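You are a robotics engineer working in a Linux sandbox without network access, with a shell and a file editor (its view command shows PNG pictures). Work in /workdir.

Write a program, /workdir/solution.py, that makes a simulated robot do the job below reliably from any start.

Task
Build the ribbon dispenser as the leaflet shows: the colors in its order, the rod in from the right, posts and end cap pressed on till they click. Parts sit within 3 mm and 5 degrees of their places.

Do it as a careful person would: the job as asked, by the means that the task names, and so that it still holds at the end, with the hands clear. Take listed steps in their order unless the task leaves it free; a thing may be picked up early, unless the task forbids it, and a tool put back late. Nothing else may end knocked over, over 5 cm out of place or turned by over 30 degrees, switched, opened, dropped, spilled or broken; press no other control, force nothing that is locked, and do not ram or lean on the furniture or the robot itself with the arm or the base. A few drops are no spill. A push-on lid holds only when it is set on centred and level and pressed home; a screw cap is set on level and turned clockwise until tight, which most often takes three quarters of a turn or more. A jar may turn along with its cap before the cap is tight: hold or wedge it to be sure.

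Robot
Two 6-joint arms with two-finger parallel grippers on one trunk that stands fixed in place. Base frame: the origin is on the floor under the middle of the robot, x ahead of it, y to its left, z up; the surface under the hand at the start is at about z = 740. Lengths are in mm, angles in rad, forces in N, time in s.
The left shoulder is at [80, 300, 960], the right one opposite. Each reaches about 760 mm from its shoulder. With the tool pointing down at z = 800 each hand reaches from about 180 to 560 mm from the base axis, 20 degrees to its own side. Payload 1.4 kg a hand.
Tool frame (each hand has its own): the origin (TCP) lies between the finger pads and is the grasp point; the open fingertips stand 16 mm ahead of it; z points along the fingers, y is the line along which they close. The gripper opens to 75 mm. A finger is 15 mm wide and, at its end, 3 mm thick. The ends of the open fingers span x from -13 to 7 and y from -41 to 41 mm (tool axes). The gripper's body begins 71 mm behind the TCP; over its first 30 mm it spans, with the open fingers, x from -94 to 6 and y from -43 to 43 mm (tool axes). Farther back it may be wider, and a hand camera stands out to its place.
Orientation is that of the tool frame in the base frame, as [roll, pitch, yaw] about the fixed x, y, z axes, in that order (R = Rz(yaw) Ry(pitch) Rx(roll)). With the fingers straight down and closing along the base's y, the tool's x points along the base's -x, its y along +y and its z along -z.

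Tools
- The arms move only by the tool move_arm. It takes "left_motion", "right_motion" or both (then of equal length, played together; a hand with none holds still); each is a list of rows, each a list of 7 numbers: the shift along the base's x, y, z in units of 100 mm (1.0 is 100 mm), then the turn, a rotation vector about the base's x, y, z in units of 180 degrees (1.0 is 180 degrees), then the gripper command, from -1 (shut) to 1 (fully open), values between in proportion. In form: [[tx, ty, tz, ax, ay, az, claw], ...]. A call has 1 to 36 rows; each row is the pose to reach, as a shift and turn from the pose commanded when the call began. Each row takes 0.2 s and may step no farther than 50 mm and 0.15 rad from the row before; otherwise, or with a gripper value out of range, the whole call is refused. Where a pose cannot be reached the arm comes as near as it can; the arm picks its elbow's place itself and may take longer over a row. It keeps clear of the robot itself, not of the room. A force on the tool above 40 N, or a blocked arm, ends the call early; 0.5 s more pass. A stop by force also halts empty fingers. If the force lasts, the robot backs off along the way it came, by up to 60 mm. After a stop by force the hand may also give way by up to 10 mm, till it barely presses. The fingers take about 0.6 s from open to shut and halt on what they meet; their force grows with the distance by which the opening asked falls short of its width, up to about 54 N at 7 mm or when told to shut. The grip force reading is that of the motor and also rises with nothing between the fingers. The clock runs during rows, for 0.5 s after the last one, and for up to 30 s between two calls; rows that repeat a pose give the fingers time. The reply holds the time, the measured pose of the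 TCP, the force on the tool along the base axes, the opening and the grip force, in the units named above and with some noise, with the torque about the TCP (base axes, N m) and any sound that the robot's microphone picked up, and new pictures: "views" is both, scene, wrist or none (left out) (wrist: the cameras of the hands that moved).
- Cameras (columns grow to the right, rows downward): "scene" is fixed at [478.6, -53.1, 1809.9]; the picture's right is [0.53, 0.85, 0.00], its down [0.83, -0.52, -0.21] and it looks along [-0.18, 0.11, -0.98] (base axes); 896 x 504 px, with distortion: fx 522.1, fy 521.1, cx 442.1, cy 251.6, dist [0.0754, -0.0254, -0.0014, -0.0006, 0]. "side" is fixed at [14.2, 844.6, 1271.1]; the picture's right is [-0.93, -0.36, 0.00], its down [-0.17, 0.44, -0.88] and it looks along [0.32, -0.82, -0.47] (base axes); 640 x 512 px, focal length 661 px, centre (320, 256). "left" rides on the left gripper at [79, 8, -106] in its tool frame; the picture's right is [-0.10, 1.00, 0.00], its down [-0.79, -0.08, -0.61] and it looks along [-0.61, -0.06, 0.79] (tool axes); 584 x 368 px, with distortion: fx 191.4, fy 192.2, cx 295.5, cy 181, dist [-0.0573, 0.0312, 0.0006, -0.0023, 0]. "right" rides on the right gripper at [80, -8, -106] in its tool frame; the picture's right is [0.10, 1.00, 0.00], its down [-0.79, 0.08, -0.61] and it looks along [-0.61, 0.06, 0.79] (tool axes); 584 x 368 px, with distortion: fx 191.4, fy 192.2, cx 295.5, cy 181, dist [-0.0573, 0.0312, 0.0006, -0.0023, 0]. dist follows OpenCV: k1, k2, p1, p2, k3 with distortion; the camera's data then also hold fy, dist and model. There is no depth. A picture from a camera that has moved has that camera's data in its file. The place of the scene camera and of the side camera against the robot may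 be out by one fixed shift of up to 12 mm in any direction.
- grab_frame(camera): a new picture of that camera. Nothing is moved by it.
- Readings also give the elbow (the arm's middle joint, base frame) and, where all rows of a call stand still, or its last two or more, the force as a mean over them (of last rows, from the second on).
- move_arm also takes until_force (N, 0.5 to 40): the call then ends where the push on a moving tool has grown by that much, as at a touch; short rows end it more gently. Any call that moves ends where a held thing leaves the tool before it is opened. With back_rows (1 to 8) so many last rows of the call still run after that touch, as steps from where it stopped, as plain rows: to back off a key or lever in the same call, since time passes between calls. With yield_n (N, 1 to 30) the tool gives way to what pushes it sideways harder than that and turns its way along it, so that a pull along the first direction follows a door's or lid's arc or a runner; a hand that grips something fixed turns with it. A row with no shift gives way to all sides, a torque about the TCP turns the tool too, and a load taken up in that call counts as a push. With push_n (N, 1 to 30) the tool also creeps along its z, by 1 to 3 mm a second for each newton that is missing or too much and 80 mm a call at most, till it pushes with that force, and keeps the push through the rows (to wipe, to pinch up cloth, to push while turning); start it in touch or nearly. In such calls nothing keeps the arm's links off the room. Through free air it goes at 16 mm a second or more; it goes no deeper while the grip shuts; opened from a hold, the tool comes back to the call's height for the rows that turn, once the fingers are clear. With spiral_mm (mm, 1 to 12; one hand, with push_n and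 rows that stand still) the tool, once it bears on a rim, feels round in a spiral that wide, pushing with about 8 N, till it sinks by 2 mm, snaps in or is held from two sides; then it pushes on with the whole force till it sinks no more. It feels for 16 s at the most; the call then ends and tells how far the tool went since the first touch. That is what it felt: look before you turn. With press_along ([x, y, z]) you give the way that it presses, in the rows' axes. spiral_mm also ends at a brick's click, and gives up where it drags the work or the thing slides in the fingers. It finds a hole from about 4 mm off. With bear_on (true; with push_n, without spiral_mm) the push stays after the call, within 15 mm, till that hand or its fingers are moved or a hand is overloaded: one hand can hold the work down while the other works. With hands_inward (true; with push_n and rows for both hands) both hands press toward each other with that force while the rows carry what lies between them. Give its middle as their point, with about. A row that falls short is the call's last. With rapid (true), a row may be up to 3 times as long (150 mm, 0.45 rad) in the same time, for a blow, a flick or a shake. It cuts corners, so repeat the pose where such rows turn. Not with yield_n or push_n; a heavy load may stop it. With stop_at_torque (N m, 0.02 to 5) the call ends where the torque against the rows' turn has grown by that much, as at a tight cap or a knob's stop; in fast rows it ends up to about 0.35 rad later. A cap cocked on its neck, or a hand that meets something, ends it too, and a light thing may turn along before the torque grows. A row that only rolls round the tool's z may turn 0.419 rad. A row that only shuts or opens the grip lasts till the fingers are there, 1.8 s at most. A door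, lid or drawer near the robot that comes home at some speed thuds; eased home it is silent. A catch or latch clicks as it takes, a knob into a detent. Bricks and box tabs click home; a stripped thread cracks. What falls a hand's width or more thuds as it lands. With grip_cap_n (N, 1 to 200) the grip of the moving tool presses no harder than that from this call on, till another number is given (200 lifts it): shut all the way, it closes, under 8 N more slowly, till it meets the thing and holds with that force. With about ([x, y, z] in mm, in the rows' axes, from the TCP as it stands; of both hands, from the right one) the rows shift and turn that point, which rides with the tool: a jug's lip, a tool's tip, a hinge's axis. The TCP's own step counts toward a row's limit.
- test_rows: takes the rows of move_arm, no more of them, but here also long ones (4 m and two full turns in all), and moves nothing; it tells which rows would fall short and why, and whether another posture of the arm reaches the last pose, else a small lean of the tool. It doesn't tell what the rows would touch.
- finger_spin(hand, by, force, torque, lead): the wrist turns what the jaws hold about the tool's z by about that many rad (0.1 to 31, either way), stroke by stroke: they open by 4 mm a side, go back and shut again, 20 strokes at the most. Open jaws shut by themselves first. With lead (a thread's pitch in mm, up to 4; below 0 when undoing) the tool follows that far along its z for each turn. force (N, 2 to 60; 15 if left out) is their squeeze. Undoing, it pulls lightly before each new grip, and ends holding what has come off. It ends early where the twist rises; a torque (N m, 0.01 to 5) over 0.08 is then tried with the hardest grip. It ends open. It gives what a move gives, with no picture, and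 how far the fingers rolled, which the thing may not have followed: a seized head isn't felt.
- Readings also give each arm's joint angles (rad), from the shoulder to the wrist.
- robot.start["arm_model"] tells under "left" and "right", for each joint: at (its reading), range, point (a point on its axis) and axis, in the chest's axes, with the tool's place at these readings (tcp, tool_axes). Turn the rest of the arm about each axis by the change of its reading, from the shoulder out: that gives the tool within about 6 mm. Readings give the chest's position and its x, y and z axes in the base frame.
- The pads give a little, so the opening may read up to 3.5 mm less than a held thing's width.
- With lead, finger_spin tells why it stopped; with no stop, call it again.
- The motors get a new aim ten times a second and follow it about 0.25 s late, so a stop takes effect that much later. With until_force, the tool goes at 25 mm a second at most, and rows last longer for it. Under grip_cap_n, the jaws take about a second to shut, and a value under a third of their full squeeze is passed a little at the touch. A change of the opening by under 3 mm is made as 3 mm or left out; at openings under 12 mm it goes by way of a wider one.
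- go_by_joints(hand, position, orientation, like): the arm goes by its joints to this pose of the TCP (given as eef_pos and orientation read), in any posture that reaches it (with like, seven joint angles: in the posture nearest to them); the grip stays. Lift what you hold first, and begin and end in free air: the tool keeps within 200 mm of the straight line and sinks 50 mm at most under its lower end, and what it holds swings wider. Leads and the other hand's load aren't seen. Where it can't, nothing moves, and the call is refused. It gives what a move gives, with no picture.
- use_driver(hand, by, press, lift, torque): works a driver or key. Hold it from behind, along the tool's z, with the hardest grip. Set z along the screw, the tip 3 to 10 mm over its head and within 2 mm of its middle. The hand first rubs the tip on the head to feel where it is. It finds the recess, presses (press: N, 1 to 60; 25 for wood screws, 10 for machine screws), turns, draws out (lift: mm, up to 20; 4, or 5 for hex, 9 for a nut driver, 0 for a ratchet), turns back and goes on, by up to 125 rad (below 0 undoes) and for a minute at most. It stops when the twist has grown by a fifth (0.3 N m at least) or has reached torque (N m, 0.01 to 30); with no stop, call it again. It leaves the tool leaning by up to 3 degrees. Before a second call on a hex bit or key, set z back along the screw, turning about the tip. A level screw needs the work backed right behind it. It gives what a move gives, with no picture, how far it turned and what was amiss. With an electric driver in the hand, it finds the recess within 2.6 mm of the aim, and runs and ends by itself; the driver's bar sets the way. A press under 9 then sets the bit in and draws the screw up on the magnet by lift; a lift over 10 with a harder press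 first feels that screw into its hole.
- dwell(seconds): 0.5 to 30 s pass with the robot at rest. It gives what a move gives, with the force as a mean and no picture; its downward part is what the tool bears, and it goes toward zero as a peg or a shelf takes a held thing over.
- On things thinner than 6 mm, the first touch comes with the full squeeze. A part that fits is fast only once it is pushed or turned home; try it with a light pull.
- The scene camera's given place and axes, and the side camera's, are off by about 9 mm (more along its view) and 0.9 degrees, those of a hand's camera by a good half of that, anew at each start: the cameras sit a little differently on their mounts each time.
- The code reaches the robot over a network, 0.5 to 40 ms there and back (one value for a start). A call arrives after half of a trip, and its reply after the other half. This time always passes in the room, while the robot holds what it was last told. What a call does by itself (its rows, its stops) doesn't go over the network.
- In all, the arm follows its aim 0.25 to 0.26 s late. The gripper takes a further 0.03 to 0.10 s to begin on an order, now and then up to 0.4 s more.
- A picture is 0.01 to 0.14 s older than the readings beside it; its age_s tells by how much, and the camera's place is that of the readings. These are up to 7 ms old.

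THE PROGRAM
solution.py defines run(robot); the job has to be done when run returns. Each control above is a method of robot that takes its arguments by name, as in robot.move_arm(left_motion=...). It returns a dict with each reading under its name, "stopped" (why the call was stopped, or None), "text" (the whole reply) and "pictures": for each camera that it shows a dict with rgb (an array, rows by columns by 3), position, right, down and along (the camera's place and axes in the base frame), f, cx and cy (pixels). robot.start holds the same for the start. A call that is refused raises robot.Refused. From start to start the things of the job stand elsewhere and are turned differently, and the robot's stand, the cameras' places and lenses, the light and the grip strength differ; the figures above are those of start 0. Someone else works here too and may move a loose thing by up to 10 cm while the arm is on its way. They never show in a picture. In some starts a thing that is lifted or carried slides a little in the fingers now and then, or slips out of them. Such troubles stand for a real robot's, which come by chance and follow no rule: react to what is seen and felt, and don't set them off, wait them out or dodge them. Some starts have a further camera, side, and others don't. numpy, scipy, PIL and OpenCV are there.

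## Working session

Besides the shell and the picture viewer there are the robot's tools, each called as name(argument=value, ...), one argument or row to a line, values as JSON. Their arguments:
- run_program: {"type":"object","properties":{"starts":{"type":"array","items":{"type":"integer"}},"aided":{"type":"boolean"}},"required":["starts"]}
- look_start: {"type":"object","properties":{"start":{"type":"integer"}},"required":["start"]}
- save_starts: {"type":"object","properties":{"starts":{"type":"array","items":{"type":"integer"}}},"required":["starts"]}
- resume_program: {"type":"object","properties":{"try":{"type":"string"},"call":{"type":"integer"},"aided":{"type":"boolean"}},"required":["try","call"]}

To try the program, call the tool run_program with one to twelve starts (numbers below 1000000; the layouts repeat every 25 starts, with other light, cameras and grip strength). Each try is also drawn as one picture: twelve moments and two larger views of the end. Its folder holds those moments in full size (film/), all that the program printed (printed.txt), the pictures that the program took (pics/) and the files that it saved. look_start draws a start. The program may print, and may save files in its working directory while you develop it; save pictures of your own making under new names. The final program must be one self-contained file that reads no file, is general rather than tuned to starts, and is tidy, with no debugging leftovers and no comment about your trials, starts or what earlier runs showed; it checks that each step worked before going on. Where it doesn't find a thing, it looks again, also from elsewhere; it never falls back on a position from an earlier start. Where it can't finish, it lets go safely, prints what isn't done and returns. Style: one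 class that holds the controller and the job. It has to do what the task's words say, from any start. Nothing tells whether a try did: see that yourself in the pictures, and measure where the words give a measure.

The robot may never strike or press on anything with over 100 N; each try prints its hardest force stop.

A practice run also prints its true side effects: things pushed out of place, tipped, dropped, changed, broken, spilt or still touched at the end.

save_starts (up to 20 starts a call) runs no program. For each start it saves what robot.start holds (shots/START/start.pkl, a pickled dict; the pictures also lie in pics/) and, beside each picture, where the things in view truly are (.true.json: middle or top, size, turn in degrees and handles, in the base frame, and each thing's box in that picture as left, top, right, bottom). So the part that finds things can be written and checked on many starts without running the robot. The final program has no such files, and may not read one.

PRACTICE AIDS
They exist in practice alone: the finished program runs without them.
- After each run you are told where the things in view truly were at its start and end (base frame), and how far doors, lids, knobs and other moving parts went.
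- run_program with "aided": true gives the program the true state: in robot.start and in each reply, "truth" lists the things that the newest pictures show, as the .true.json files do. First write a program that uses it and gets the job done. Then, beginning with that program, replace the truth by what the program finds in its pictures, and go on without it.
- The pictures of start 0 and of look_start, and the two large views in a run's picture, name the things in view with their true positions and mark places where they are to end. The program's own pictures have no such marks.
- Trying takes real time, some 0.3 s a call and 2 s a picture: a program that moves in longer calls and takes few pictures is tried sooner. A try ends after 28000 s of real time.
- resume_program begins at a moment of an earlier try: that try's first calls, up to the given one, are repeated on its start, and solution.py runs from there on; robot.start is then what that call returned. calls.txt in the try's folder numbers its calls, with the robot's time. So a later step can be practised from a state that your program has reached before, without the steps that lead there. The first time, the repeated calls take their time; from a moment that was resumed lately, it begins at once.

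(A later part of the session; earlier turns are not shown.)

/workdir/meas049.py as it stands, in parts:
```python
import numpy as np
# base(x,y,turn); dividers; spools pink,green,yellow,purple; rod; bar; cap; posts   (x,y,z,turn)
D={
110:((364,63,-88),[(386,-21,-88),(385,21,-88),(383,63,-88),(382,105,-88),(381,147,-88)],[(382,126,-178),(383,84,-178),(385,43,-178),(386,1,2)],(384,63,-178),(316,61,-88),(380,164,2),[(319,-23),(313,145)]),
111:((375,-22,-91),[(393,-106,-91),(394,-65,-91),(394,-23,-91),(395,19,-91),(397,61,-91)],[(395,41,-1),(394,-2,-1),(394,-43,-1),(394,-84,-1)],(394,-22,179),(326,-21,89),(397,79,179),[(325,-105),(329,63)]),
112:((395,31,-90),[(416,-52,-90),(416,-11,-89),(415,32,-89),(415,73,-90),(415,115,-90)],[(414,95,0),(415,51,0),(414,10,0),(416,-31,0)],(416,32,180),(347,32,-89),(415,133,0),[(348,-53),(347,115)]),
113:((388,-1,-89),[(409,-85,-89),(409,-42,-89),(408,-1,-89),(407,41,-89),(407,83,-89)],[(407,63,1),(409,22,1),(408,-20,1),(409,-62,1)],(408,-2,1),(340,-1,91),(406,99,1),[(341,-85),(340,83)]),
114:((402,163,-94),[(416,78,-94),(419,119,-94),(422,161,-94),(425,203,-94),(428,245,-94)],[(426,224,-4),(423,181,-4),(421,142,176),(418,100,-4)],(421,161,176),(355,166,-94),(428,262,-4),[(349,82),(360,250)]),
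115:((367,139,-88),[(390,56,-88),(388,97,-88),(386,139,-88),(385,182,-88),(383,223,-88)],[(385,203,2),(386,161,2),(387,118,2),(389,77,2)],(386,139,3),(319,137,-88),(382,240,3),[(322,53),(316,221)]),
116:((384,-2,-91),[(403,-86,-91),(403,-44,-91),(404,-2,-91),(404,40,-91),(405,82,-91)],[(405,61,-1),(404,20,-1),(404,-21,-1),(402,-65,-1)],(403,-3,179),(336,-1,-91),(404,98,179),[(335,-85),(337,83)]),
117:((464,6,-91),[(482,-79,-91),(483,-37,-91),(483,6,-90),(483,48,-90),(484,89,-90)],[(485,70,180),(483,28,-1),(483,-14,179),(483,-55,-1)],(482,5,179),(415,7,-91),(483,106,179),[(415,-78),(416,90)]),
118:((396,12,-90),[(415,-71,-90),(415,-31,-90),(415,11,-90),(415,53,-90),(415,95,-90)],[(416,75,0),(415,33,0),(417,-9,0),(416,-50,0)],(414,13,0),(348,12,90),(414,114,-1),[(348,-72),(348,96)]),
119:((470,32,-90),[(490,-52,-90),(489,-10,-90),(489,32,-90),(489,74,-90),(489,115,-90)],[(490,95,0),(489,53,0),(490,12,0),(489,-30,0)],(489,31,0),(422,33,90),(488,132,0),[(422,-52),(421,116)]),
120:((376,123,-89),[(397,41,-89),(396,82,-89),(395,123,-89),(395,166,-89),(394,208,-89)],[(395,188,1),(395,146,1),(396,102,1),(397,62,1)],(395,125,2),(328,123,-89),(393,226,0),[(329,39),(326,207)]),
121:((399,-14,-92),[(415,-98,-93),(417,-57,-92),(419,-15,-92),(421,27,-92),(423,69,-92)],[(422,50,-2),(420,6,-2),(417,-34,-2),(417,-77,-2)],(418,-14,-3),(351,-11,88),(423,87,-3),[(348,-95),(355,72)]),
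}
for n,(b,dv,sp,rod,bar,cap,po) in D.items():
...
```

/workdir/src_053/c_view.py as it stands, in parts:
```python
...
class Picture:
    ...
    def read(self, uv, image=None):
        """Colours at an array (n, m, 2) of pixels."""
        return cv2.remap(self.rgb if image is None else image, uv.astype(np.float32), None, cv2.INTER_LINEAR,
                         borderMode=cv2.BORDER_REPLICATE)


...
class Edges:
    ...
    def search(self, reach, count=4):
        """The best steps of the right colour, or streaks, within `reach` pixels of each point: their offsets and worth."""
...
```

run_program(
  starts=[122,123,124,125,126,127,128,129,130,131,132,133],
)

```text
start 122: the program ran to its end; ended at 853 s after 520 calls; force stops 0; side effects: none; picture: runs/053_start122/film.png
truly, at the start (base frame, mm): dispenser base middle [403.0, -40.0, 758.0], turned 148.0 degrees; white divider middle [369.0, 361.0, 779.0], turned -92.0 degrees; white divider middle [367.0, 315.0, 779.0], turned -92.0 degrees; white divider middle [366.0, 269.0, 779.0], turned -92.0 degrees; white divider middle [365.0, 223.0, 779.0], turned -92.0 degrees; white divider middle [363.0, 177.0, 779.0], turned -92.0 degrees; pink ribbon spool middle [481.0, 234.0, 776.0], turned -2.0 degrees; green ribbon spool middle [479.0, 170.0, 776.0], turned -2.0 degrees; yellow ribbon spool middle [485.0, 362.0, 776.0], turned -2.0 degrees; purple ribbon spool middle [483.0, 298.0, 776.0], turned -2.0 degrees; spool rod middle [510.0, -316.0, 764.0], turned -169.0 degrees; dark guide bar middle [446.0, -328.0, 760.0], turned -79.0 degrees; rod end cap middle [387.0, -417.0, 759.0], turned 11.0 degrees; brass guide post middle [337.0, -267.0, 756.0], turned 45.0 degrees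; brass guide post middle [349.0, -302.0, 756.0], turned 1.0 degrees; spool board middle [421.0, 268.0, 750.0], turned -92.0 degrees
truly, at the end (base frame, mm): dispenser base middle [387.0, -3.0, 758.0], turned -92.0 degrees; white divider middle [403.0, -88.0, 785.0], turned -92.0 degrees; white divider middle [405.0, -46.0, 785.0], turned -93.0 degrees; white divider middle [407.0, -4.0, 785.0], turned -92.0 degrees; white divider middle [409.0, 38.0, 785.0], turned -92.0 degrees; white divider middle [410.0, 80.0, 785.0], turned -92.0 degrees; pink ribbon spool middle [409.0, 59.0, 794.0], turned -2.0 degrees; green ribbon spool middle [407.0, 18.0, 794.0], turned -2.0 degrees; yellow ribbon spool middle [406.0, -24.0, 794.0], turned -2.0 degrees; purple ribbon spool middle [405.0, -65.0, 794.0], turned -2.0 degrees; spool rod middle [406.0, -4.0, 794.0], turned 178.0 degrees; dark guide bar middle [339.0, 0.0, 791.0], turned 88.0 degrees; rod end cap middle [410.0, 97.0, 794.0], turned 178.0 degrees; brass guide post middle [336.0, -85.0, 781.0], turned 26.0 degrees; brass guide post middle [343.0, 83.0, 781.0], turned -63.0 degrees; rod board middle [439.0, -330.0, 752.0], turned -79.0 degrees
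The dispenser is built.

start 123: the program ran to its end; ended at 747 s after 391 calls; force stops 0; side effects: none; picture: runs/053_start123/film.png
truly, at the start (base frame, mm): dispenser base middle [401.0, 89.0, 758.0], turned -100.0 degrees; white divider middle [235.0, 471.0, 779.0], turned -79.0 degrees; white divider middle [243.0, 426.0, 779.0], turned -79.0 degrees; white divider middle [252.0, 380.0, 779.0], turned -79.0 degrees; white divider middle [261.0, 335.0, 779.0], turned -79.0 degrees; white divider middle [269.0, 290.0, 779.0], turned -79.0 degrees; pink ribbon spool middle [372.0, 371.0, 776.0], turned 11.0 degrees; green ribbon spool middle [384.0, 308.0, 776.0], turned 11.0 degrees; yellow ribbon spool middle [348.0, 496.0, 776.0], turned 11.0 degrees; purple ribbon spool middle [360.0, 433.0, 776.0], turned 11.0 degrees; spool rod middle [434.0, -232.0, 764.0], turned -156.0 degrees; dark guide bar middle [374.0, -257.0, 760.0], turned -66.0 degrees; rod end cap middle [334.0, -356.0, 759.0], turned 24.0 degrees; brass guide post middle [241.0, -189.0, 756.0], turned -20.0 degrees; brass guide post middle [240.0, -244.0, 756.0], turned 167.0 degrees; rod board middle [369.0, -259.0, 752.0], turned -66.0 degrees
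truly, at the end (base frame, mm): dispenser base middle [389.0, 37.0, 758.0], turned -87.0 degrees; white divider middle [413.0, -47.0, 785.0], turned -87.0 degrees; white divider middle [411.0, -5.0, 785.0], turned -87.0 degrees; white divider middle [409.0, 37.0, 785.0], turned -87.0 degrees; white divider middle [407.0, 79.0, 785.0], turned -87.0 degrees; white divider middle [406.0, 121.0, 785.0], turned -87.0 degrees; pink ribbon spool middle [406.0, 101.0, 794.0], turned 3.0 degrees; green ribbon spool middle [408.0, 59.0, 794.0], turned 3.0 degrees; yellow ribbon spool middle [410.0, 18.0, 794.0], turned 3.0 degrees; purple ribbon spool middle [412.0, -25.0, 794.0], turned 3.0 degrees; spool rod middle [409.0, 37.0, 794.0], turned -178.0 degrees; dark guide bar middle [341.0, 35.0, 791.0], turned 93.0 degrees; rod end cap middle [404.0, 138.0, 794.0], turned 2.0 degrees; brass guide post middle [338.0, 118.0, 781.0], turned 15.0 degrees; brass guide post middle [345.0, -49.0, 781.0], turned -128.0 degrees; spool board middle [306.0, 390.0, 750.0], turned -79.0 degrees
The dispenser is built.

start 124: the program ran to its end; ended at 723 s after 398 calls; force stops 0; side effects: none; picture: runs/053_start124/film.png
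truly, at the start (base frame, mm): dispenser base middle [482.0, 9.0, 758.0], turned -83.0 degrees; white divider middle [385.0, 421.0, 779.0], turned -84.0 degrees; white divider middle [390.0, 375.0, 779.0], turned -84.0 degrees; white divider middle [394.0, 329.0, 779.0], turned -84.0 degrees; white divider middle [399.0, 283.0, 779.0], turned -84.0 degrees; white divider middle [404.0, 238.0, 779.0], turned -84.0 degrees; pink ribbon spool middle [513.0, 309.0, 776.0], turned 6.0 degrees; green ribbon spool middle [519.0, 245.0, 776.0], turned 6.0 degrees; yellow ribbon spool middle [500.0, 436.0, 776.0], turned 6.0 degrees; purple ribbon spool middle [506.0, 373.0, 776.0], turned 6.0 degrees; spool rod middle [574.0, -282.0, 764.0], turned -180.0 degrees; dark guide bar middle [509.0, -281.0, 760.0], turned -90.0 degrees; rod end cap middle [433.0, -357.0, 759.0], turned 0.0 degrees; brass guide post middle [395.0, -197.0, 756.0], turned 140.0 degrees; brass guide post middle [415.0, -300.0, 756.0], turned 2.0 degrees; spool board middle [449.0, 335.0, 750.0], turned -84.0 degrees
truly, at the end (base frame, mm): dispenser base middle [404.0, 12.0, 758.0], turned -90.0 degrees; white divider middle [423.0, -30.0, 785.0], turned -90.0 degrees; white divider middle [423.0, -72.0, 785.0], turned -90.0 degrees; white divider middle [423.0, 12.0, 785.0], turned -90.0 degrees; white divider middle [424.0, 54.0, 785.0], turned -90.0 degrees; white divider middle [424.0, 96.0, 785.0], turned -90.0 degrees; pink ribbon spool middle [423.0, 75.0, 794.0], turned 0.0 degrees; green ribbon spool middle [423.0, 34.0, 794.0], turned 0.0 degrees; yellow ribbon spool middle [423.0, -10.0, 794.0], turned 0.0 degrees; purple ribbon spool middle [423.0, -50.0, 794.0], turned 0.0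 degrees; spool rod middle [423.0, 12.0, 794.0], turned 0.0 degrees; dark guide bar middle [355.0, 13.0, 791.0], turned 90.0 degrees; rod end cap middle [424.0, 113.0, 794.0], turned 180.0 degrees; brass guide post middle [355.0, -72.0, 781.0], turned -90.0 degrees; brass guide post middle [356.0, 96.0, 781.0], turned 180.0 degrees; rod board middle [504.0, -281.0, 752.0], turned -90.0 degrees
The dispenser is built.

start 125: the program ran to its end; ended at 757 s after 406 calls; force stops 0; side effects: none; picture: runs/053_start125/film.png
truly, at the start (base frame, mm): dispenser base middle [324.0, 21.0, 758.0], turned -8.0 degrees; white divider middle [263.0, 416.0, 779.0], turned -79.0 degrees; white divider middle [272.0, 371.0, 779.0], turned -79.0 degrees; white divider middle [281.0, 326.0, 779.0], turned -79.0 degrees; white divider middle [290.0, 281.0, 779.0], turned -79.0 degrees; white divider middle [299.0, 236.0, 779.0], turned -79.0 degrees; pink ribbon spool middle [400.0, 318.0, 776.0], turned 11.0 degrees; green ribbon spool middle [413.0, 255.0, 776.0], turned 11.0 degrees; yellow ribbon spool middle [375.0, 443.0, 776.0], turned 11.0 degrees; purple ribbon spool middle [388.0, 380.0, 776.0], turned 11.0 degrees; spool rod middle [441.0, -265.0, 764.0], turned -174.0 degrees; dark guide bar middle [375.0, -270.0, 760.0], turned -84.0 degrees; rod end cap middle [307.0, -352.0, 759.0], turned 6.0 degrees; brass guide post middle [273.0, -201.0, 756.0], turned 145.0 degrees; brass guide post middle [306.0, -282.0, 756.0], turned -117.0 degrees; rod board middle [370.0, -271.0, 752.0], turned -84.0 degrees
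truly, at the end (base frame, mm): dispenser base middle [389.0, 6.0, 758.0], turned -90.0 degrees; white divider middle [409.0, -78.0, 785.0], turned 90.0 degrees; white divider middle [409.0, -36.0, 785.0], turned -90.0 degrees; white divider middle [409.0, 6.0, 785.0], turned -90.0 degrees; white divider middle [409.0, 49.0, 785.0], turned -90.0 degrees; white divider middle [408.0, 89.0, 785.0], turned -90.0 degrees; pink ribbon spool middle [409.0, 69.0, 794.0], turned 0.0 degrees; green ribbon spool middle [409.0, 28.0, 794.0], turned 0.0 degrees; yellow ribbon spool middle [410.0, -13.0, 794.0], turned 0.0 degrees; purple ribbon spool middle [409.0, -56.0, 794.0], turned 0.0 degrees; spool rod middle [408.0, 6.0, 794.0], turned 180.0 degrees; dark guide bar middle [342.0, 6.0, 791.0], turned 90.0 degrees; rod end cap middle [408.0, 107.0, 794.0], turned 0.0 degrees; brass guide post middle [341.0, 90.0, 781.0], turned 149.0 degrees; brass guide post middle [342.0, -78.0, 781.0], turned 153.0 degrees; rod board middle [370.0, -271.0, 752.0], turned -85.0 degrees
The dispenser is built.

start 126: the program ran to its end; ended at 716 s after 418 calls; force stops 0; side effects: none; picture: runs/053_start126/film.png
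truly, at the start (base frame, mm): dispenser base middle [548.0, -12.0, 758.0], turned -163.0 degrees; white divider middle [446.0, 401.0, 779.0], turned -91.0 degrees; white divider middle [445.0, 355.0, 779.0], turned -91.0 degrees; white divider middle [444.0, 309.0, 779.0], turned -91.0 degrees; white divider middle [443.0, 263.0, 779.0], turned -91.0 degrees; white divider middle [443.0, 217.0, 779.0], turned -91.0 degrees; pink ribbon spool middle [559.0, 275.0, 776.0], turned -1.0 degrees; green ribbon spool middle [558.0, 211.0, 776.0], turned -1.0 degrees; yellow ribbon spool middle [562.0, 403.0, 776.0], turned -1.0 degrees; purple ribbon spool middle [561.0, 339.0, 776.0], turned -1.0 degrees; spool rod middle [626.0, -281.0, 764.0], turned -174.0 degrees; dark guide bar middle [561.0, -287.0, 760.0], turned -84.0 degrees; rod end cap middle [493.0, -369.0, 759.0], turned 6.0 degrees; brass guide post middle [446.0, -214.0, 756.0], turned -104.0 degrees; brass guide post middle [473.0, -289.0, 756.0], turned -121.0 degrees; rod board middle [556.0, -288.0, 752.0], turned -84.0 degrees
truly, at the end (base frame, mm): dispenser base middle [469.0, 7.0, 758.0], turned -91.0 degrees; white divider middle [487.0, -77.0, 785.0], turned -91.0 degrees; white divider middle [488.0, -35.0, 785.0], turned -91.0 degrees; white divider middle [488.0, 8.0, 785.0], turned -91.0 degrees; white divider middle [489.0, 49.0, 785.0], turned -91.0 degrees; white divider middle [489.0, 91.0, 785.0], turned -91.0 degrees; pink ribbon spool middle [489.0, 72.0, 794.0], turned -1.0 degrees; green ribbon spool middle [490.0, 29.0, 794.0], turned 179.0 degrees; yellow ribbon spool middle [488.0, -12.0, 794.0], turned -1.0 degrees; purple ribbon spool middle [488.0, -54.0, 794.0],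 turned -1.0 degrees; spool rod middle [487.0, 7.0, 794.0], turned 179.0 degrees; dark guide bar middle [421.0, 8.0, 791.0], turned 89.0 degrees; rod end cap middle [489.0, 108.0, 794.0], turned 179.0 degrees; brass guide post middle [420.0, -76.0, 781.0], turned -121.0 degrees; brass guide post middle [421.0, 92.0, 781.0], turned 68.0 degrees; rod board middle [555.0, -288.0, 752.0], turned -84.0 degrees
The dispenser is built.

start 127: the program ran to its end; ended at 714 s after 409 calls; force stops 0; side effects: none; picture: runs/053_start127/film.png
truly, at the start (base frame, mm): dispenser base middle [420.0, -26.0, 758.0], turned -28.0 degrees; white divider middle [353.0, 377.0, 779.0], turned -103.0 degrees; white divider middle [343.0, 332.0, 779.0], turned -103.0 degrees; white divider middle [332.0, 288.0, 779.0], turned -103.0 degrees; white divider middle [322.0, 243.0, 779.0], turned -103.0 degrees; white divider middle [312.0, 198.0, 779.0], turned -103.0 degrees; pink ribbon spool middle [438.0, 230.0, 776.0], turned -13.0 degrees; green ribbon spool middle [424.0, 168.0, 776.0], turned -13.0 degrees; yellow ribbon spool middle [467.0, 355.0, 776.0], turned -13.0 degrees; purple ribbon spool middle [453.0, 293.0, 776.0], turned -13.0 degrees; spool rod middle [515.0, -312.0, 764.0], turned 176.0 degrees; dark guide bar middle [450.0, -306.0, 760.0], turned -94.0 degrees; rod end cap middle [369.0, -375.0, 759.0], turned -5.0 degrees; brass guide post middle [381.0, -220.0, 763.0], turned 86.0 degrees; brass guide post middle [361.0, -285.0, 756.0], turned 5.0 degrees; spool board middle [386.0, 275.0, 750.0], turned -103.0 degrees
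truly, at the end (base frame, mm): dispenser base middle [391.0, -8.0, 758.0], turned -91.0 degrees; white divider middle [409.0, -91.0, 785.0], turned -90.0 degrees; white divider middle [410.0, -50.0, 785.0], turned -91.0 degrees; white divider middle [410.0, -8.0, 785.0], turned -90.0 degrees; white divider middle [410.0, 34.0, 785.0], turned -90.0 degrees; white divider middle [411.0, 76.0, 785.0], turned -90.0 degrees; pink ribbon spool middle [411.0, 54.0, 794.0], turned -1.0 degrees; green ribbon spool middle [411.0, 14.0, 794.0], turned -1.0 degrees; yellow ribbon spool middle [411.0, -29.0, 794.0], turned -1.0 degrees; purple ribbon spool middle [410.0, -69.0, 794.0], turned -1.0 degrees; spool rod middle [410.0, -7.0, 794.0], turned 180.0 degrees; dark guide bar middle [343.0, -7.0, 791.0], turned 90.0 degrees; rod end cap middle [411.0, 94.0, 794.0], turned 180.0 degrees; brass guide post middle [343.0, 77.0, 781.0], turned -97.0 degrees; brass guide post middle [342.0, -91.0, 781.0], turned -150.0 degrees; rod board middle [445.0, -306.0, 752.0], turned -94.0 degrees
The dispenser is built.

start 128: the program ran to its end; ended at 749 s after 413 calls; force stops 0; side effects: none; picture: runs/053_start128/film.png
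truly, at the start (base frame, mm): dispenser base middle [348.0, -13.0, 758.0], turned -165.0 degrees; white divider middle [258.0, 431.0, 779.0], turned -89.0 degrees; white divider middle [259.0, 385.0, 779.0], turned -89.0 degrees; white divider middle [260.0, 339.0, 779.0], turned -89.0 degrees; white divider middle [261.0, 293.0, 779.0], turned -89.0 degrees; white divider middle [262.0, 247.0, 779.0], turned -89.0 degrees; pink ribbon spool middle [377.0, 310.0, 776.0], turned 1.0 degrees; green ribbon spool middle [378.0, 246.0, 776.0], turned 1.0 degrees; yellow ribbon spool middle [373.0, 438.0, 776.0], turned 1.0 degrees; purple ribbon spool middle [375.0, 374.0, 776.0], turned 1.0 degrees; spool rod middle [433.0, -279.0, 764.0], turned -179.0 degrees; dark guide bar middle [367.0, -279.0, 760.0], turned -89.0 degrees; rod end cap middle [293.0, -355.0, 759.0], turned 1.0 degrees; brass guide post middle [267.0, -227.0, 756.0], turned -12.0 degrees; brass guide post middle [289.0, -250.0, 756.0], turned 37.0 degrees; spool board middle [315.0, 340.0, 750.0], turned -89.0 degrees
truly, at the end (base frame, mm): dispenser base middle [396.0, 10.0, 758.0], turned -92.0 degrees; white divider middle [412.0, -73.0, 785.0], turned 88.0 degrees; white divider middle [414.0, -33.0, 785.0], turned -92.0 degrees; white divider middle [416.0, 9.0, 785.0], turned -92.0 degrees; white divider middle [418.0, 52.0, 785.0], turned -92.0 degrees; white divider middle [419.0, 93.0, 785.0], turned -92.0 degrees; pink ribbon spool middle [419.0, 71.0, 794.0], turned -2.0 degrees; green ribbon spool middle [416.0, 31.0, 794.0], turned -2.0 degrees; yellow ribbon spool middle [415.0, -11.0, 794.0], turned -2.0 degrees; purple ribbon spool middle [414.0, -52.0, 794.0], turned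 -2.0 degrees; spool rod middle [415.0, 11.0, 794.0], turned 178.0 degrees; dark guide bar middle [348.0, 12.0, 791.0], turned -92.0 degrees; rod end cap middle [419.0, 112.0, 794.0], turned -3.0 degrees; brass guide post middle [345.0, -72.0, 781.0], turned -44.0 degrees; brass guide post middle [352.0, 96.0, 781.0], turned -106.0 degrees; rod board middle [362.0, -279.0, 752.0], turned -89.0 degrees
The dispenser is built.

start 129: the program ran to its end; ended at 780 s after 447 calls; force stops 0; side effects: none; picture: runs/053_start129/film.png
truly, at the start (base frame, mm): dispenser base middle [495.0, 178.0, 758.0], turned 101.0 degrees; white divider middle [363.0, 549.0, 779.0], turned -87.0 degrees; white divider middle [365.0, 503.0, 779.0], turned -87.0 degrees; white divider middle [367.0, 457.0, 779.0], turned -87.0 degrees; white divider middle [370.0, 411.0, 779.0], turned -87.0 degrees; white divider middle [372.0, 365.0, 779.0], turned -87.0 degrees; pink ribbon spool middle [485.0, 431.0, 776.0], turned 3.0 degrees; green ribbon spool middle [488.0, 367.0, 776.0], turned 3.0 degrees; yellow ribbon spool middle [478.0, 559.0, 776.0], turned 3.0 degrees; purple ribbon spool middle [482.0, 495.0, 776.0], turned 3.0 degrees; spool rod middle [521.0, -125.0, 764.0], turned -161.0 degrees; dark guide bar middle [459.0, -145.0, 760.0], turned -71.0 degrees; rod end cap middle [412.0, -241.0, 759.0], turned 19.0 degrees; brass guide post middle [381.0, -80.0, 756.0], turned -52.0 degrees; brass guide post middle [387.0, -147.0, 756.0], turned 155.0 degrees; rod board middle [454.0, -147.0, 752.0], turned -71.0 degrees
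truly, at the end (base frame, mm): dispenser base middle [376.0, 115.0, 758.0], turned -90.0 degrees; white divider middle [396.0, 73.0, 785.0], turned -90.0 degrees; white divider middle [395.0, 31.0, 785.0], turned -90.0 degrees; white divider middle [396.0, 115.0, 785.0], turned -90.0 degrees; white divider middle [396.0, 157.0, 785.0], turned -90.0 degrees; white divider middle [397.0, 199.0, 785.0], turned -90.0 degrees; pink ribbon spool middle [397.0, 179.0, 794.0], turned 180.0 degrees; green ribbon spool middle [396.0, 136.0, 794.0], turned 180.0 degrees; yellow ribbon spool middle [396.0, 95.0, 794.0], turned 180.0 degrees; purple ribbon spool middle [396.0, 54.0, 794.0], turned 180.0 degrees; spool rod middle [395.0, 114.0, 794.0], turned 180.0 degrees; dark guide bar middle [328.0, 115.0, 791.0], turned -90.0 degrees; rod end cap middle [396.0, 215.0, 794.0], turned -1.0 degrees; brass guide post middle [329.0, 200.0, 781.0], turned -23.0 degrees; brass guide post middle [328.0, 32.0, 781.0], turned -59.0 degrees; spool board middle [422.0, 460.0, 750.0], turned -87.0 degrees
The dispenser is built.

start 130: the program ran to its end; ended at 624 s after 381 calls; force stops 0; side effects: none; picture: runs/053_start130/film.png
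truly, at the start (base frame, mm): dispenser base middle [448.0, 0.0, 758.0], turned 166.0 degrees; white divider middle [352.0, 403.0, 779.0], turned -77.0 degrees; white divider middle [363.0, 359.0, 779.0], turned -77.0 degrees; white divider middle [374.0, 314.0, 779.0], turned -77.0 degrees; white divider middle [384.0, 269.0, 779.0], turned -77.0 degrees; white divider middle [395.0, 224.0, 779.0], turned -77.0 degrees; pink ribbon spool middle [494.0, 310.0, 776.0], turned 13.0 degrees; green ribbon spool middle [509.0, 247.0, 776.0], turned 13.0 degrees; yellow ribbon spool middle [464.0, 434.0, 776.0], turned 13.0 degrees; purple ribbon spool middle [479.0, 372.0, 776.0], turned 13.0 degrees; spool rod middle [549.0, -281.0, 764.0], turned 169.0 degrees; dark guide bar middle [485.0, -268.0, 760.0], turned -101.0 degrees; rod end cap middle [396.0, -327.0, 759.0], turned -11.0 degrees; brass guide post middle [393.0, -186.0, 756.0], turned -45.0 degrees; brass guide post middle [441.0, -212.0, 756.0], turned 168.0 degrees; rod board middle [480.0, -267.0, 752.0], turned -101.0 degrees
truly, at the end (base frame, mm): dispenser base middle [389.0, 23.0, 758.0], turned -91.0 degrees; white divider middle [408.0, -61.0, 785.0], turned -91.0 degrees; white divider middle [408.0, -19.0, 785.0], turned -91.0 degrees; white divider middle [408.0, 23.0, 785.0], turned -91.0 degrees; white divider middle [409.0, 65.0, 785.0], turned -90.0 degrees; white divider middle [409.0, 106.0, 785.0], turned -91.0 degrees; pink ribbon spool middle [409.0, 86.0, 794.0], turned 179.0 degrees; green ribbon spool middle [408.0, 45.0, 794.0], turned -1.0 degrees; yellow ribbon spool middle [408.0, 3.0, 794.0], turned -1.0 degrees; purple ribbon spool middle [407.0, -40.0, 794.0],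 turned -1.0 degrees; spool rod middle [408.0, 23.0, 794.0], turned 180.0 degrees; dark guide bar middle [341.0, 24.0, 791.0], turned -91.0 degrees; rod end cap middle [408.0, 124.0, 794.0], turned 0.0 degrees; brass guide post middle [341.0, 108.0, 781.0], turned -62.0 degrees; brass guide post middle [340.0, -60.0, 781.0], turned 62.0 degrees; rod board middle [480.0, -267.0, 752.0], turned -101.0 degrees
The dispenser is built.

start 131: the program ran to its end; ended at 606 s after 361 calls; force stops 0; side effects: none; picture: runs/053_start131/film.png
truly, at the start (base frame, mm): dispenser base middle [361.0, 76.0, 758.0], turned 156.0 degrees; white divider middle [320.0, 447.0, 779.0], turned -85.0 degrees; white divider middle [323.0, 401.0, 779.0], turned -85.0 degrees; white divider middle [327.0, 355.0, 779.0], turned -85.0 degrees; white divider middle [331.0, 309.0, 779.0], turned -85.0 degrees; white divider middle [335.0, 264.0, 779.0], turned -85.0 degrees; pink ribbon spool middle [445.0, 333.0, 776.0], turned 5.0 degrees; green ribbon spool middle [451.0, 269.0, 776.0], turned 5.0 degrees; yellow ribbon spool middle [435.0, 460.0, 776.0], turned 5.0 degrees; purple ribbon spool middle [440.0, 397.0, 776.0], turned 5.0 degrees; spool rod middle [466.0, -189.0, 764.0], turned -173.0 degrees; dark guide bar middle [401.0, -196.0, 760.0], turned -83.0 degrees; rod end cap middle [335.0, -279.0, 759.0], turned 7.0 degrees; brass guide post middle [264.0, -160.0, 748.0], turned -178.0 degrees; brass guide post middle [342.0, -161.0, 756.0], turned 28.0 degrees; spool board middle [382.0, 360.0, 750.0], turned -85.0 degrees
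truly, at the end (base frame, mm): dispenser base middle [395.0, 77.0, 758.0], turned -95.0 degrees; white divider middle [409.0, -7.0, 785.0], turned -95.0 degrees; white divider middle [412.0, 33.0, 785.0], turned -95.0 degrees; white divider middle [415.0, 75.0, 785.0], turned -95.0 degrees; white divider middle [418.0, 117.0, 785.0], turned -95.0 degrees; white divider middle [421.0, 159.0, 785.0], turned -94.0 degrees; pink ribbon spool middle [420.0, 138.0, 794.0], turned -5.0 degrees; green ribbon spool middle [417.0, 98.0, 794.0], turned -5.0 degrees; yellow ribbon spool middle [414.0, 56.0, 794.0], turned -5.0 degrees; purple ribbon spool middle [411.0, 14.0, 794.0], turned -5.0 degrees; spool rod middle [415.0, 77.0, 794.0], turned 176.0 degrees; dark guide bar middle [347.0, 80.0, 791.0], turned -95.0 degrees; rod end cap middle [422.0, 178.0, 794.0], turned -4.0 degrees; brass guide post middle [341.0, -3.0, 781.0], turned 56.0 degrees; brass guide post middle [354.0, 164.0, 781.0], turned 4.0 degrees; spool board middle [382.0, 360.0, 750.0], turned -85.0 degrees
The dispenser is built.

start 132: the program ran to its end; ended at 580 s after 339 calls; force stops 0; side effects: none; picture: runs/053_start132/film.png
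truly, at the start (base frame, mm): dispenser base middle [365.0, 118.0, 758.0], turned -177.0 degrees; white divider middle [333.0, 476.0, 779.0], turned -98.0 degrees; white divider middle [327.0, 431.0, 779.0], turned -98.0 degrees; white divider middle [320.0, 385.0, 779.0], turned -98.0 degrees; white divider middle [314.0, 340.0, 779.0], turned -98.0 degrees; white divider middle [308.0, 294.0, 779.0], turned -98.0 degrees; pink ribbon spool middle [431.0, 338.0, 776.0], turned -8.0 degrees; green ribbon spool middle [423.0, 275.0, 776.0], turned -8.0 degrees; yellow ribbon spool middle [448.0, 465.0, 776.0], turned -8.0 degrees; purple ribbon spool middle [440.0, 402.0, 776.0], turned -8.0 degrees; spool rod middle [485.0, -234.0, 764.0], turned -175.0 degrees; dark guide bar middle [419.0, -239.0, 760.0], turned -85.0 degrees; rod end cap middle [350.0, -320.0, 759.0], turned 5.0 degrees; brass guide post middle [270.0, -163.0, 748.0], turned 141.0 degrees; brass guide post middle [340.0, -203.0, 756.0], turned -4.0 degrees; spool board middle [375.0, 378.0, 750.0], turned -98.0 degrees
truly, at the end (base frame, mm): dispenser base middle [372.0, 34.0, 758.0], turned -90.0 degrees; white divider middle [391.0, -49.0, 785.0], turned -90.0 degrees; white divider middle [391.0, -8.0, 785.0], turned -90.0 degrees; white divider middle [391.0, 34.0, 785.0], turned -90.0 degrees; white divider middle [391.0, 76.0, 785.0], turned -90.0 degrees; white divider middle [391.0, 118.0, 785.0], turned -90.0 degrees; pink ribbon spool middle [392.0, 98.0, 794.0], turned 0.0 degrees; green ribbon spool middle [392.0, 56.0, 794.0], turned 0.0 degrees; yellow ribbon spool middle [391.0, 13.0, 794.0], turned 0.0 degrees; purple ribbon spool middle [391.0, -27.0, 794.0], turned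 0.0 degrees; spool rod middle [390.0, 35.0, 794.0], turned -180.0 degrees; dark guide bar middle [324.0, 34.0, 791.0], turned -90.0 degrees; rod end cap middle [390.0, 136.0, 794.0], turned -180.0 degrees; brass guide post middle [324.0, -50.0, 781.0], turned -15.0 degrees; brass guide post middle [324.0, 118.0, 781.0], turned -151.0 degrees; spool board middle [375.0, 377.0, 750.0], turned -98.0 degrees
The dispenser is built.

start 133: the program ran to its end; ended at 773 s after 445 calls; force stops 0; side effects: none; picture: runs/053_start133/film.png
truly, at the start (base frame, mm): dispenser base middle [360.0, 51.0, 758.0], turned 89.0 degrees; white divider middle [291.0, 472.0, 779.0], turned -85.0 degrees; white divider middle [296.0, 426.0, 779.0], turned -85.0 degrees; white divider middle [300.0, 380.0, 779.0], turned -85.0 degrees; white divider middle [305.0, 334.0, 779.0], turned -85.0 degrees; white divider middle [309.0, 289.0, 779.0], turned -85.0 degrees; pink ribbon spool middle [419.0, 359.0, 776.0], turned 5.0 degrees; green ribbon spool middle [425.0, 296.0, 776.0], turned 5.0 degrees; yellow ribbon spool middle [406.0, 487.0, 776.0], turned 5.0 degrees; purple ribbon spool middle [413.0, 423.0, 776.0], turned 5.0 degrees; spool rod middle [479.0, -227.0, 764.0], turned 177.0 degrees; dark guide bar middle [414.0, -222.0, 760.0], turned -93.0 degrees; rod end cap middle [334.0, -293.0, 759.0], turned -3.0 degrees; brass guide post middle [310.0, -131.0, 756.0], turned -24.0 degrees; brass guide post middle [326.0, -238.0, 756.0], turned -147.0 degrees; spool board middle [355.0, 385.0, 750.0], turned -85.0 degrees
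truly, at the end (base frame, mm): dispenser base middle [412.0, 52.0, 758.0], turned -89.0 degrees; white divider middle [433.0, -32.0, 785.0], turned -89.0 degrees; white divider middle [433.0, 10.0, 785.0], turned -89.0 degrees; white divider middle [432.0, 52.0, 785.0], turned -89.0 degrees; white divider middle [431.0, 94.0, 785.0], turned -89.0 degrees; white divider middle [430.0, 135.0, 785.0], turned -89.0 degrees; pink ribbon spool middle [431.0, 116.0, 794.0], turned 1.0 degrees; green ribbon spool middle [432.0, 73.0, 794.0], turned 1.0 degrees; yellow ribbon spool middle [433.0, 31.0, 794.0], turned -179.0 degrees; purple ribbon spool middle [433.0, -10.0, 794.0], turned 1.0 degrees; spool rod middle [431.0, 51.0, 794.0], turned -179.0 degrees; dark guide bar middle [364.0, 51.0, 791.0], turned 91.0 degrees; rod end cap middle [429.0, 152.0, 794.0], turned 1.0 degrees; brass guide post middle [363.0, 135.0, 781.0], turned -70.0 degrees; brass guide post middle [366.0, -33.0, 781.0], turned -103.0 degrees; spool board middle [355.0, 386.0, 750.0], turned -85.0 degrees
The dispenser is built.
```

```bash
cd /workdir && python3 - <<'E'
src=open('meas049.py').read()
tail=src[src.index('for n,'):]
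D='''import numpy as np
D={
122:((387,-3,-92),[(403,-88,-92),(405,-46,-93),(407,-4,-92),(409,38,-92),(410,80,-92)],[(409,59,-2),(407,18,-2),(406,-24,-2),(405,-65,-2)],(406,-4,178),(339,0,88),(410,97,178),[(336,-85),(343,83)]),
123:((389,37,-87),[(413,-47,-87),(411,-5,-87),(409,37,-87),(407,79,-87),(406,121,-87)],[(406,101,3),(408,59,3),(410,18,3),(412,-25,3)],(409,37,-178),(341,35,93),(404,138,2),[(345,-49),(338,118)]),
124:((404,12,-90),[(423,-72,-90),(423,-30,-90),(423,12,-90),(424,54,-90),(424,96,-90)],[(423,75,0),(423,34,0),(423,-10,0),(423,-50,0)],(423,12,0),(355,13,90),(424,113,180),[(355,-72),(356,96)]),
125:((389,6,-90),[(409,-78,90),(409,-36,-90),(409,6,-90),(409,49,-90),(408,89,-90)],[(409,69,0),(409,28,0),(410,-13,0),(409,-56,0)],(408,6,180),(342,6,90),(408,107,0),[(342,-78),(341,90)]),
126:((469,7,-91),[(487,-77,-91),(488,-35,-91),(488,8,-91),(489,49,-91),(489,91,-91)],[(489,72,-1),(490,29,179),(488,-12,-1),(488,-54,-1)],(487,7,179),(421,8,89),(489,108,179),[(420,-76),(421,92)]),
127:((391,-8,-91),[(409,-91,-90),(410,-50,-91),(410,-8,-90),(410,34,-90),(411,76,-90)],[(411,54,-1),(411,14,-1),(411,-29,-1),(410,-69,-1)],(410,-7,180),(343,-7,90),(411,94,180),[(342,-91),(343,77)]),
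128:((396,10,-92),[(412,-73,88),(414,-33,-92),(416,9,-92),(418,52,-92),(419,93,-92)],[(419,71,-2),(416,31,-2),(415,-11,-2),(414,-52,-2)],(415,11,178),(348,12,-92),(419,112,-3),[(345,-72),(352,96)]),
129:((376,115,-90),[(395,31,-90),(396,73,-90),(396,115,-90),(396,157,-90),(397,199,-90)],[(397,179,180),(396,136,180),(396,95,180),(396,54,180)],(395,114,180),(328,115,-90),(396,215,-1),[(328,32),(329,200)]),
130:((389,23,-91),[(408,-61,-91),(408,-19,-91),(408,23,-91),(409,65,-90),(409,106,-91)],[(409,86,179),(408,45,-1),(408,3,-1),(407,-40,-1)],(408,23,180),(341,24,-91),(408,124,0),[(340,-60),(341,108)]),
131:((395,77,-95),[(409,-7,-95),(412,33,-95),(415,75,-95),(418,117,-95),(421,159,-94)],[(420,138,-5),(417,98,-5),(414,56,-5),(411,14,-5)],(415,77,176),(347,80,-95),(422,178,-4),[(341,-3),(354,164)]),
132:((372,34,-90),[(391,-49,-90),(391,-8,-90),(391,34,-90),(391,76,-90),(391,118,-90)],[(392,98,0),(392,56,0),(391,13,0),(391,-27,0)],(390,35,-180),(324,34,-90),(390,136,-180),[(324,-50),(324,118)]),
133:((412,52,-89),[(433,-32,-89),(433,10,-89),(432,52,-89),(431,94,-89),(430,135,-89)],[(431,116,1),(432,73,1),(433,31,-179),(433,-10,1)],(431,51,-179),(364,51,91),(429,152,1),[(366,-33),(363,135)]),
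}
'''
open('meas053.py','w').write(D+tail)
E
python3 meas053.py; ls runs/053_start122 ; head -5 runs/053_start122/calls.txt; for d in runs/053_*; do echo "== $d: $(cat $d/printed.txt | tr '\n' ' ' | cut -c1-200)"; awk 'NR>3' $d/calls.txt | grep "dwell\|go_by" | cut -c1-40 | tr '\n' ';'; echo; done
```

```text
122 div 0.8 spools [0.9 1.4 0.9 1.8] rod [ 0.2 -1.3] cap [-100.9   -1.5] bar 1.1 turn 1
123 div 0.7 spools [0.8 0.7 1.5 0.4] rod [ 0.5 -0.3] cap [-100.6   -1.1] bar 0.5 turn 1
124 div 0.7 spools [1.1 1.5 0.9 1.3] rod [-0.3 -0.7] cap [-101.3   -0.3] bar 1.1 turn 0
125 div 1.6 spools [0.3 0.7 1.8 1. ] rod [ 0.3 -1.3] cap [-100.7   -0.7] bar 0.7 turn 0
126 div 1.2 spools [1.6 1.4 1.7 1.7] rod [ 0.4 -1.7] cap [-100.6   -0.3] bar 0.4 turn 0
127 div 1.3 spools [1.4 0.7 0.6 1.7] rod [-0.6 -0.7] cap [-101.6   -0.3] bar 0.4 turn 1
128 div 1.9 spools [1.1 1.4 0.9 1.8] rod [-1.8 -1.4] cap [-102.9   -1.6] bar 0.3 turn 1
129 div 0.9 spools [0.7 0.6 0.7 1.6] rod [ 1.4 -1.3] cap [-99.6  -0.9] bar 0.8 turn 1
130 div 1.4 spools [0.4 1.  0.8 1.3] rod [ 0.4 -0.7] cap [-100.6   -1.3] bar 0.4 turn 1
131 div 1.5 spools [0.1 1.8 1.7 1.7] rod [-1.7 -0.3] cap [-102.9   -1.2] bar 0.7 turn 1
132 div 1.4 spools [1.  1.  1.  2.2] rod [-1. -2.] cap [-102.   -2.] bar 0.0 turn 0
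133 div 1.5 spools [0.8 0.3 0.4 0.9] rod [ 1.2 -1.3] cap [-99.8  -1.5] bar 0.3 turn 0
calls.txt
film
film.png
pics
printed.txt
solution.py
1 1.2 s go_by_joints
2 2.7 s go_by_joints
3 2.8 s grab_frame
4 12.1 s move_arm
5 12.1 s grab_frame
== runs/053_start122: The dispenser is built. 
100 150.8 s dwell;138 196.1 s dwell;405 651.6 s dwell;430 694.1 s dwell;432 696.0 s go_by_joints;436 701.3 s go_by_joints;468 738.1 s dwell;
== runs/053_start123: The dispenser is built. 

== runs/053_start124: The dispenser is built. 
78 120.2 s dwell;80 122.1 s go_by_joints;82 123.9 s go_by_joints;
== runs/053_start125: The dispenser is built. 
85 143.4 s dwell;
== runs/053_start126: The dispenser is built. 

== runs/053_start127: The dispenser is built. 
48 79.9 s dwell;109 170.6 s dwell;
== runs/053_start128: The dispenser is built. 
208 334.8 s dwell;210 337.9 s go_by_joints;212 339.7 s go_by_joints;
== runs/053_start129: The dispenser is built. 
116 169.4 s dwell;118 171.2 s go_by_joints;120 173.1 s go_by_joints;
== runs/053_start130: The dispenser is built. 
114 163.7 s dwell;
== runs/053_start131: The dispenser is built. 

== runs/053_start132: The dispenser is built. 

== runs/053_start133: The dispenser is built. 
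212 312.2 s dwell;214 314.0 s go_by_joints;216 316.7 s go_by_joints;306 517.5 s dwell;408 700.1 s dwell;411 702.6 s go_by_joints;413 705.9 s go_by_joints;
```

View /workdir/runs/053_start122/film.png

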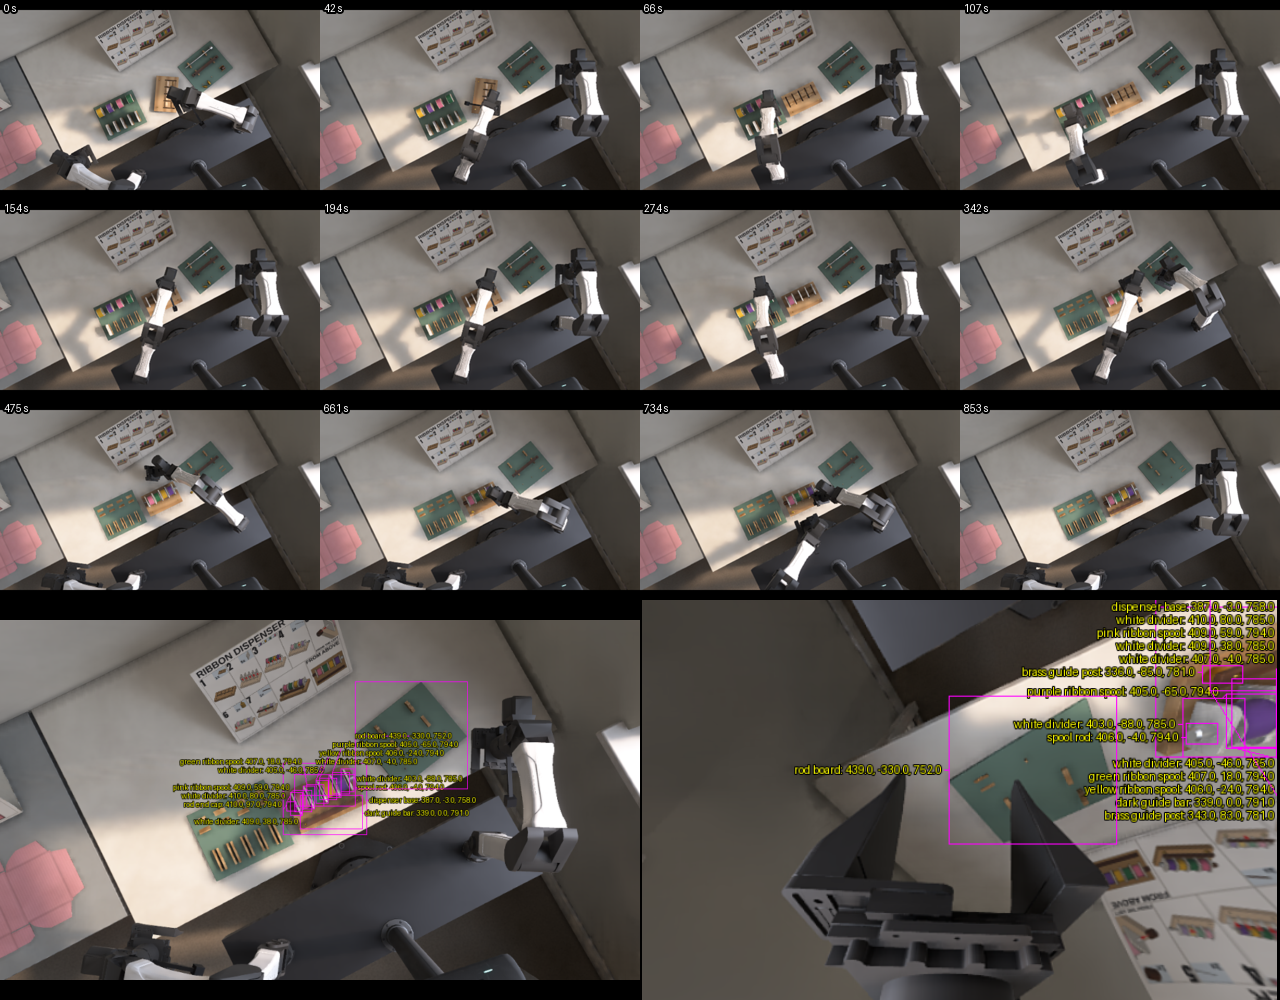

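```bash
cd /workdir && ls runs/053_start124/pics | head -8; cat > mont53.py <<'E'
import sys,glob,re,cv2,numpy as np
def around(start,call,before=1,after=4):
    d=f'runs/053_start{start}'
    calls=[l.split() for l in open(d+'/calls.txt')]
    grabs=[int(c[0]) for c in calls if c[-1]=='grab_frame']
    pics=sorted(p for p in glob.glob(d+'/pics/*') if p.endswith(('png','jpg')) and not re.search(r'/000_',p))
    assert len(pics)==len(grabs),(len(pics),len(grabs))
    k=sum(g<call for g in grabs); row=[]
    for i in range(k-before,k+after):
        im=cv2.resize(cv2.imread(pics[i]),(400,252)); cv2.putText(im,f'{start} ev{call} call{grabs[i]}',(4,16),0,.5,(0,255,255),1); row.append(im)
    return np.hstack(row)
cv2.imwrite('tmp/m53a.png',np.vstack([around(*e) for e in [(122,430),(124,78),(128,208),(129,116),(133,212),(133,408)]]))
cv2.imwrite('tmp/m53b.png',np.vstack([around(*e,2,3) for e in [(122,100),(122,138),(122,405),(122,468),(125,85)]]))
cv2.imwrite('tmp/m53c.png',np.vstack([around(*e,2,3) for e in [(127,48),(127,109),(130,114),(133,306)]]))
E
python3 mont53.py
```

```text
000_left.json
000_left.png
000_right.json
000_right.png
000_scene.json
000_scene.png
000_side.json
000_side.png
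```

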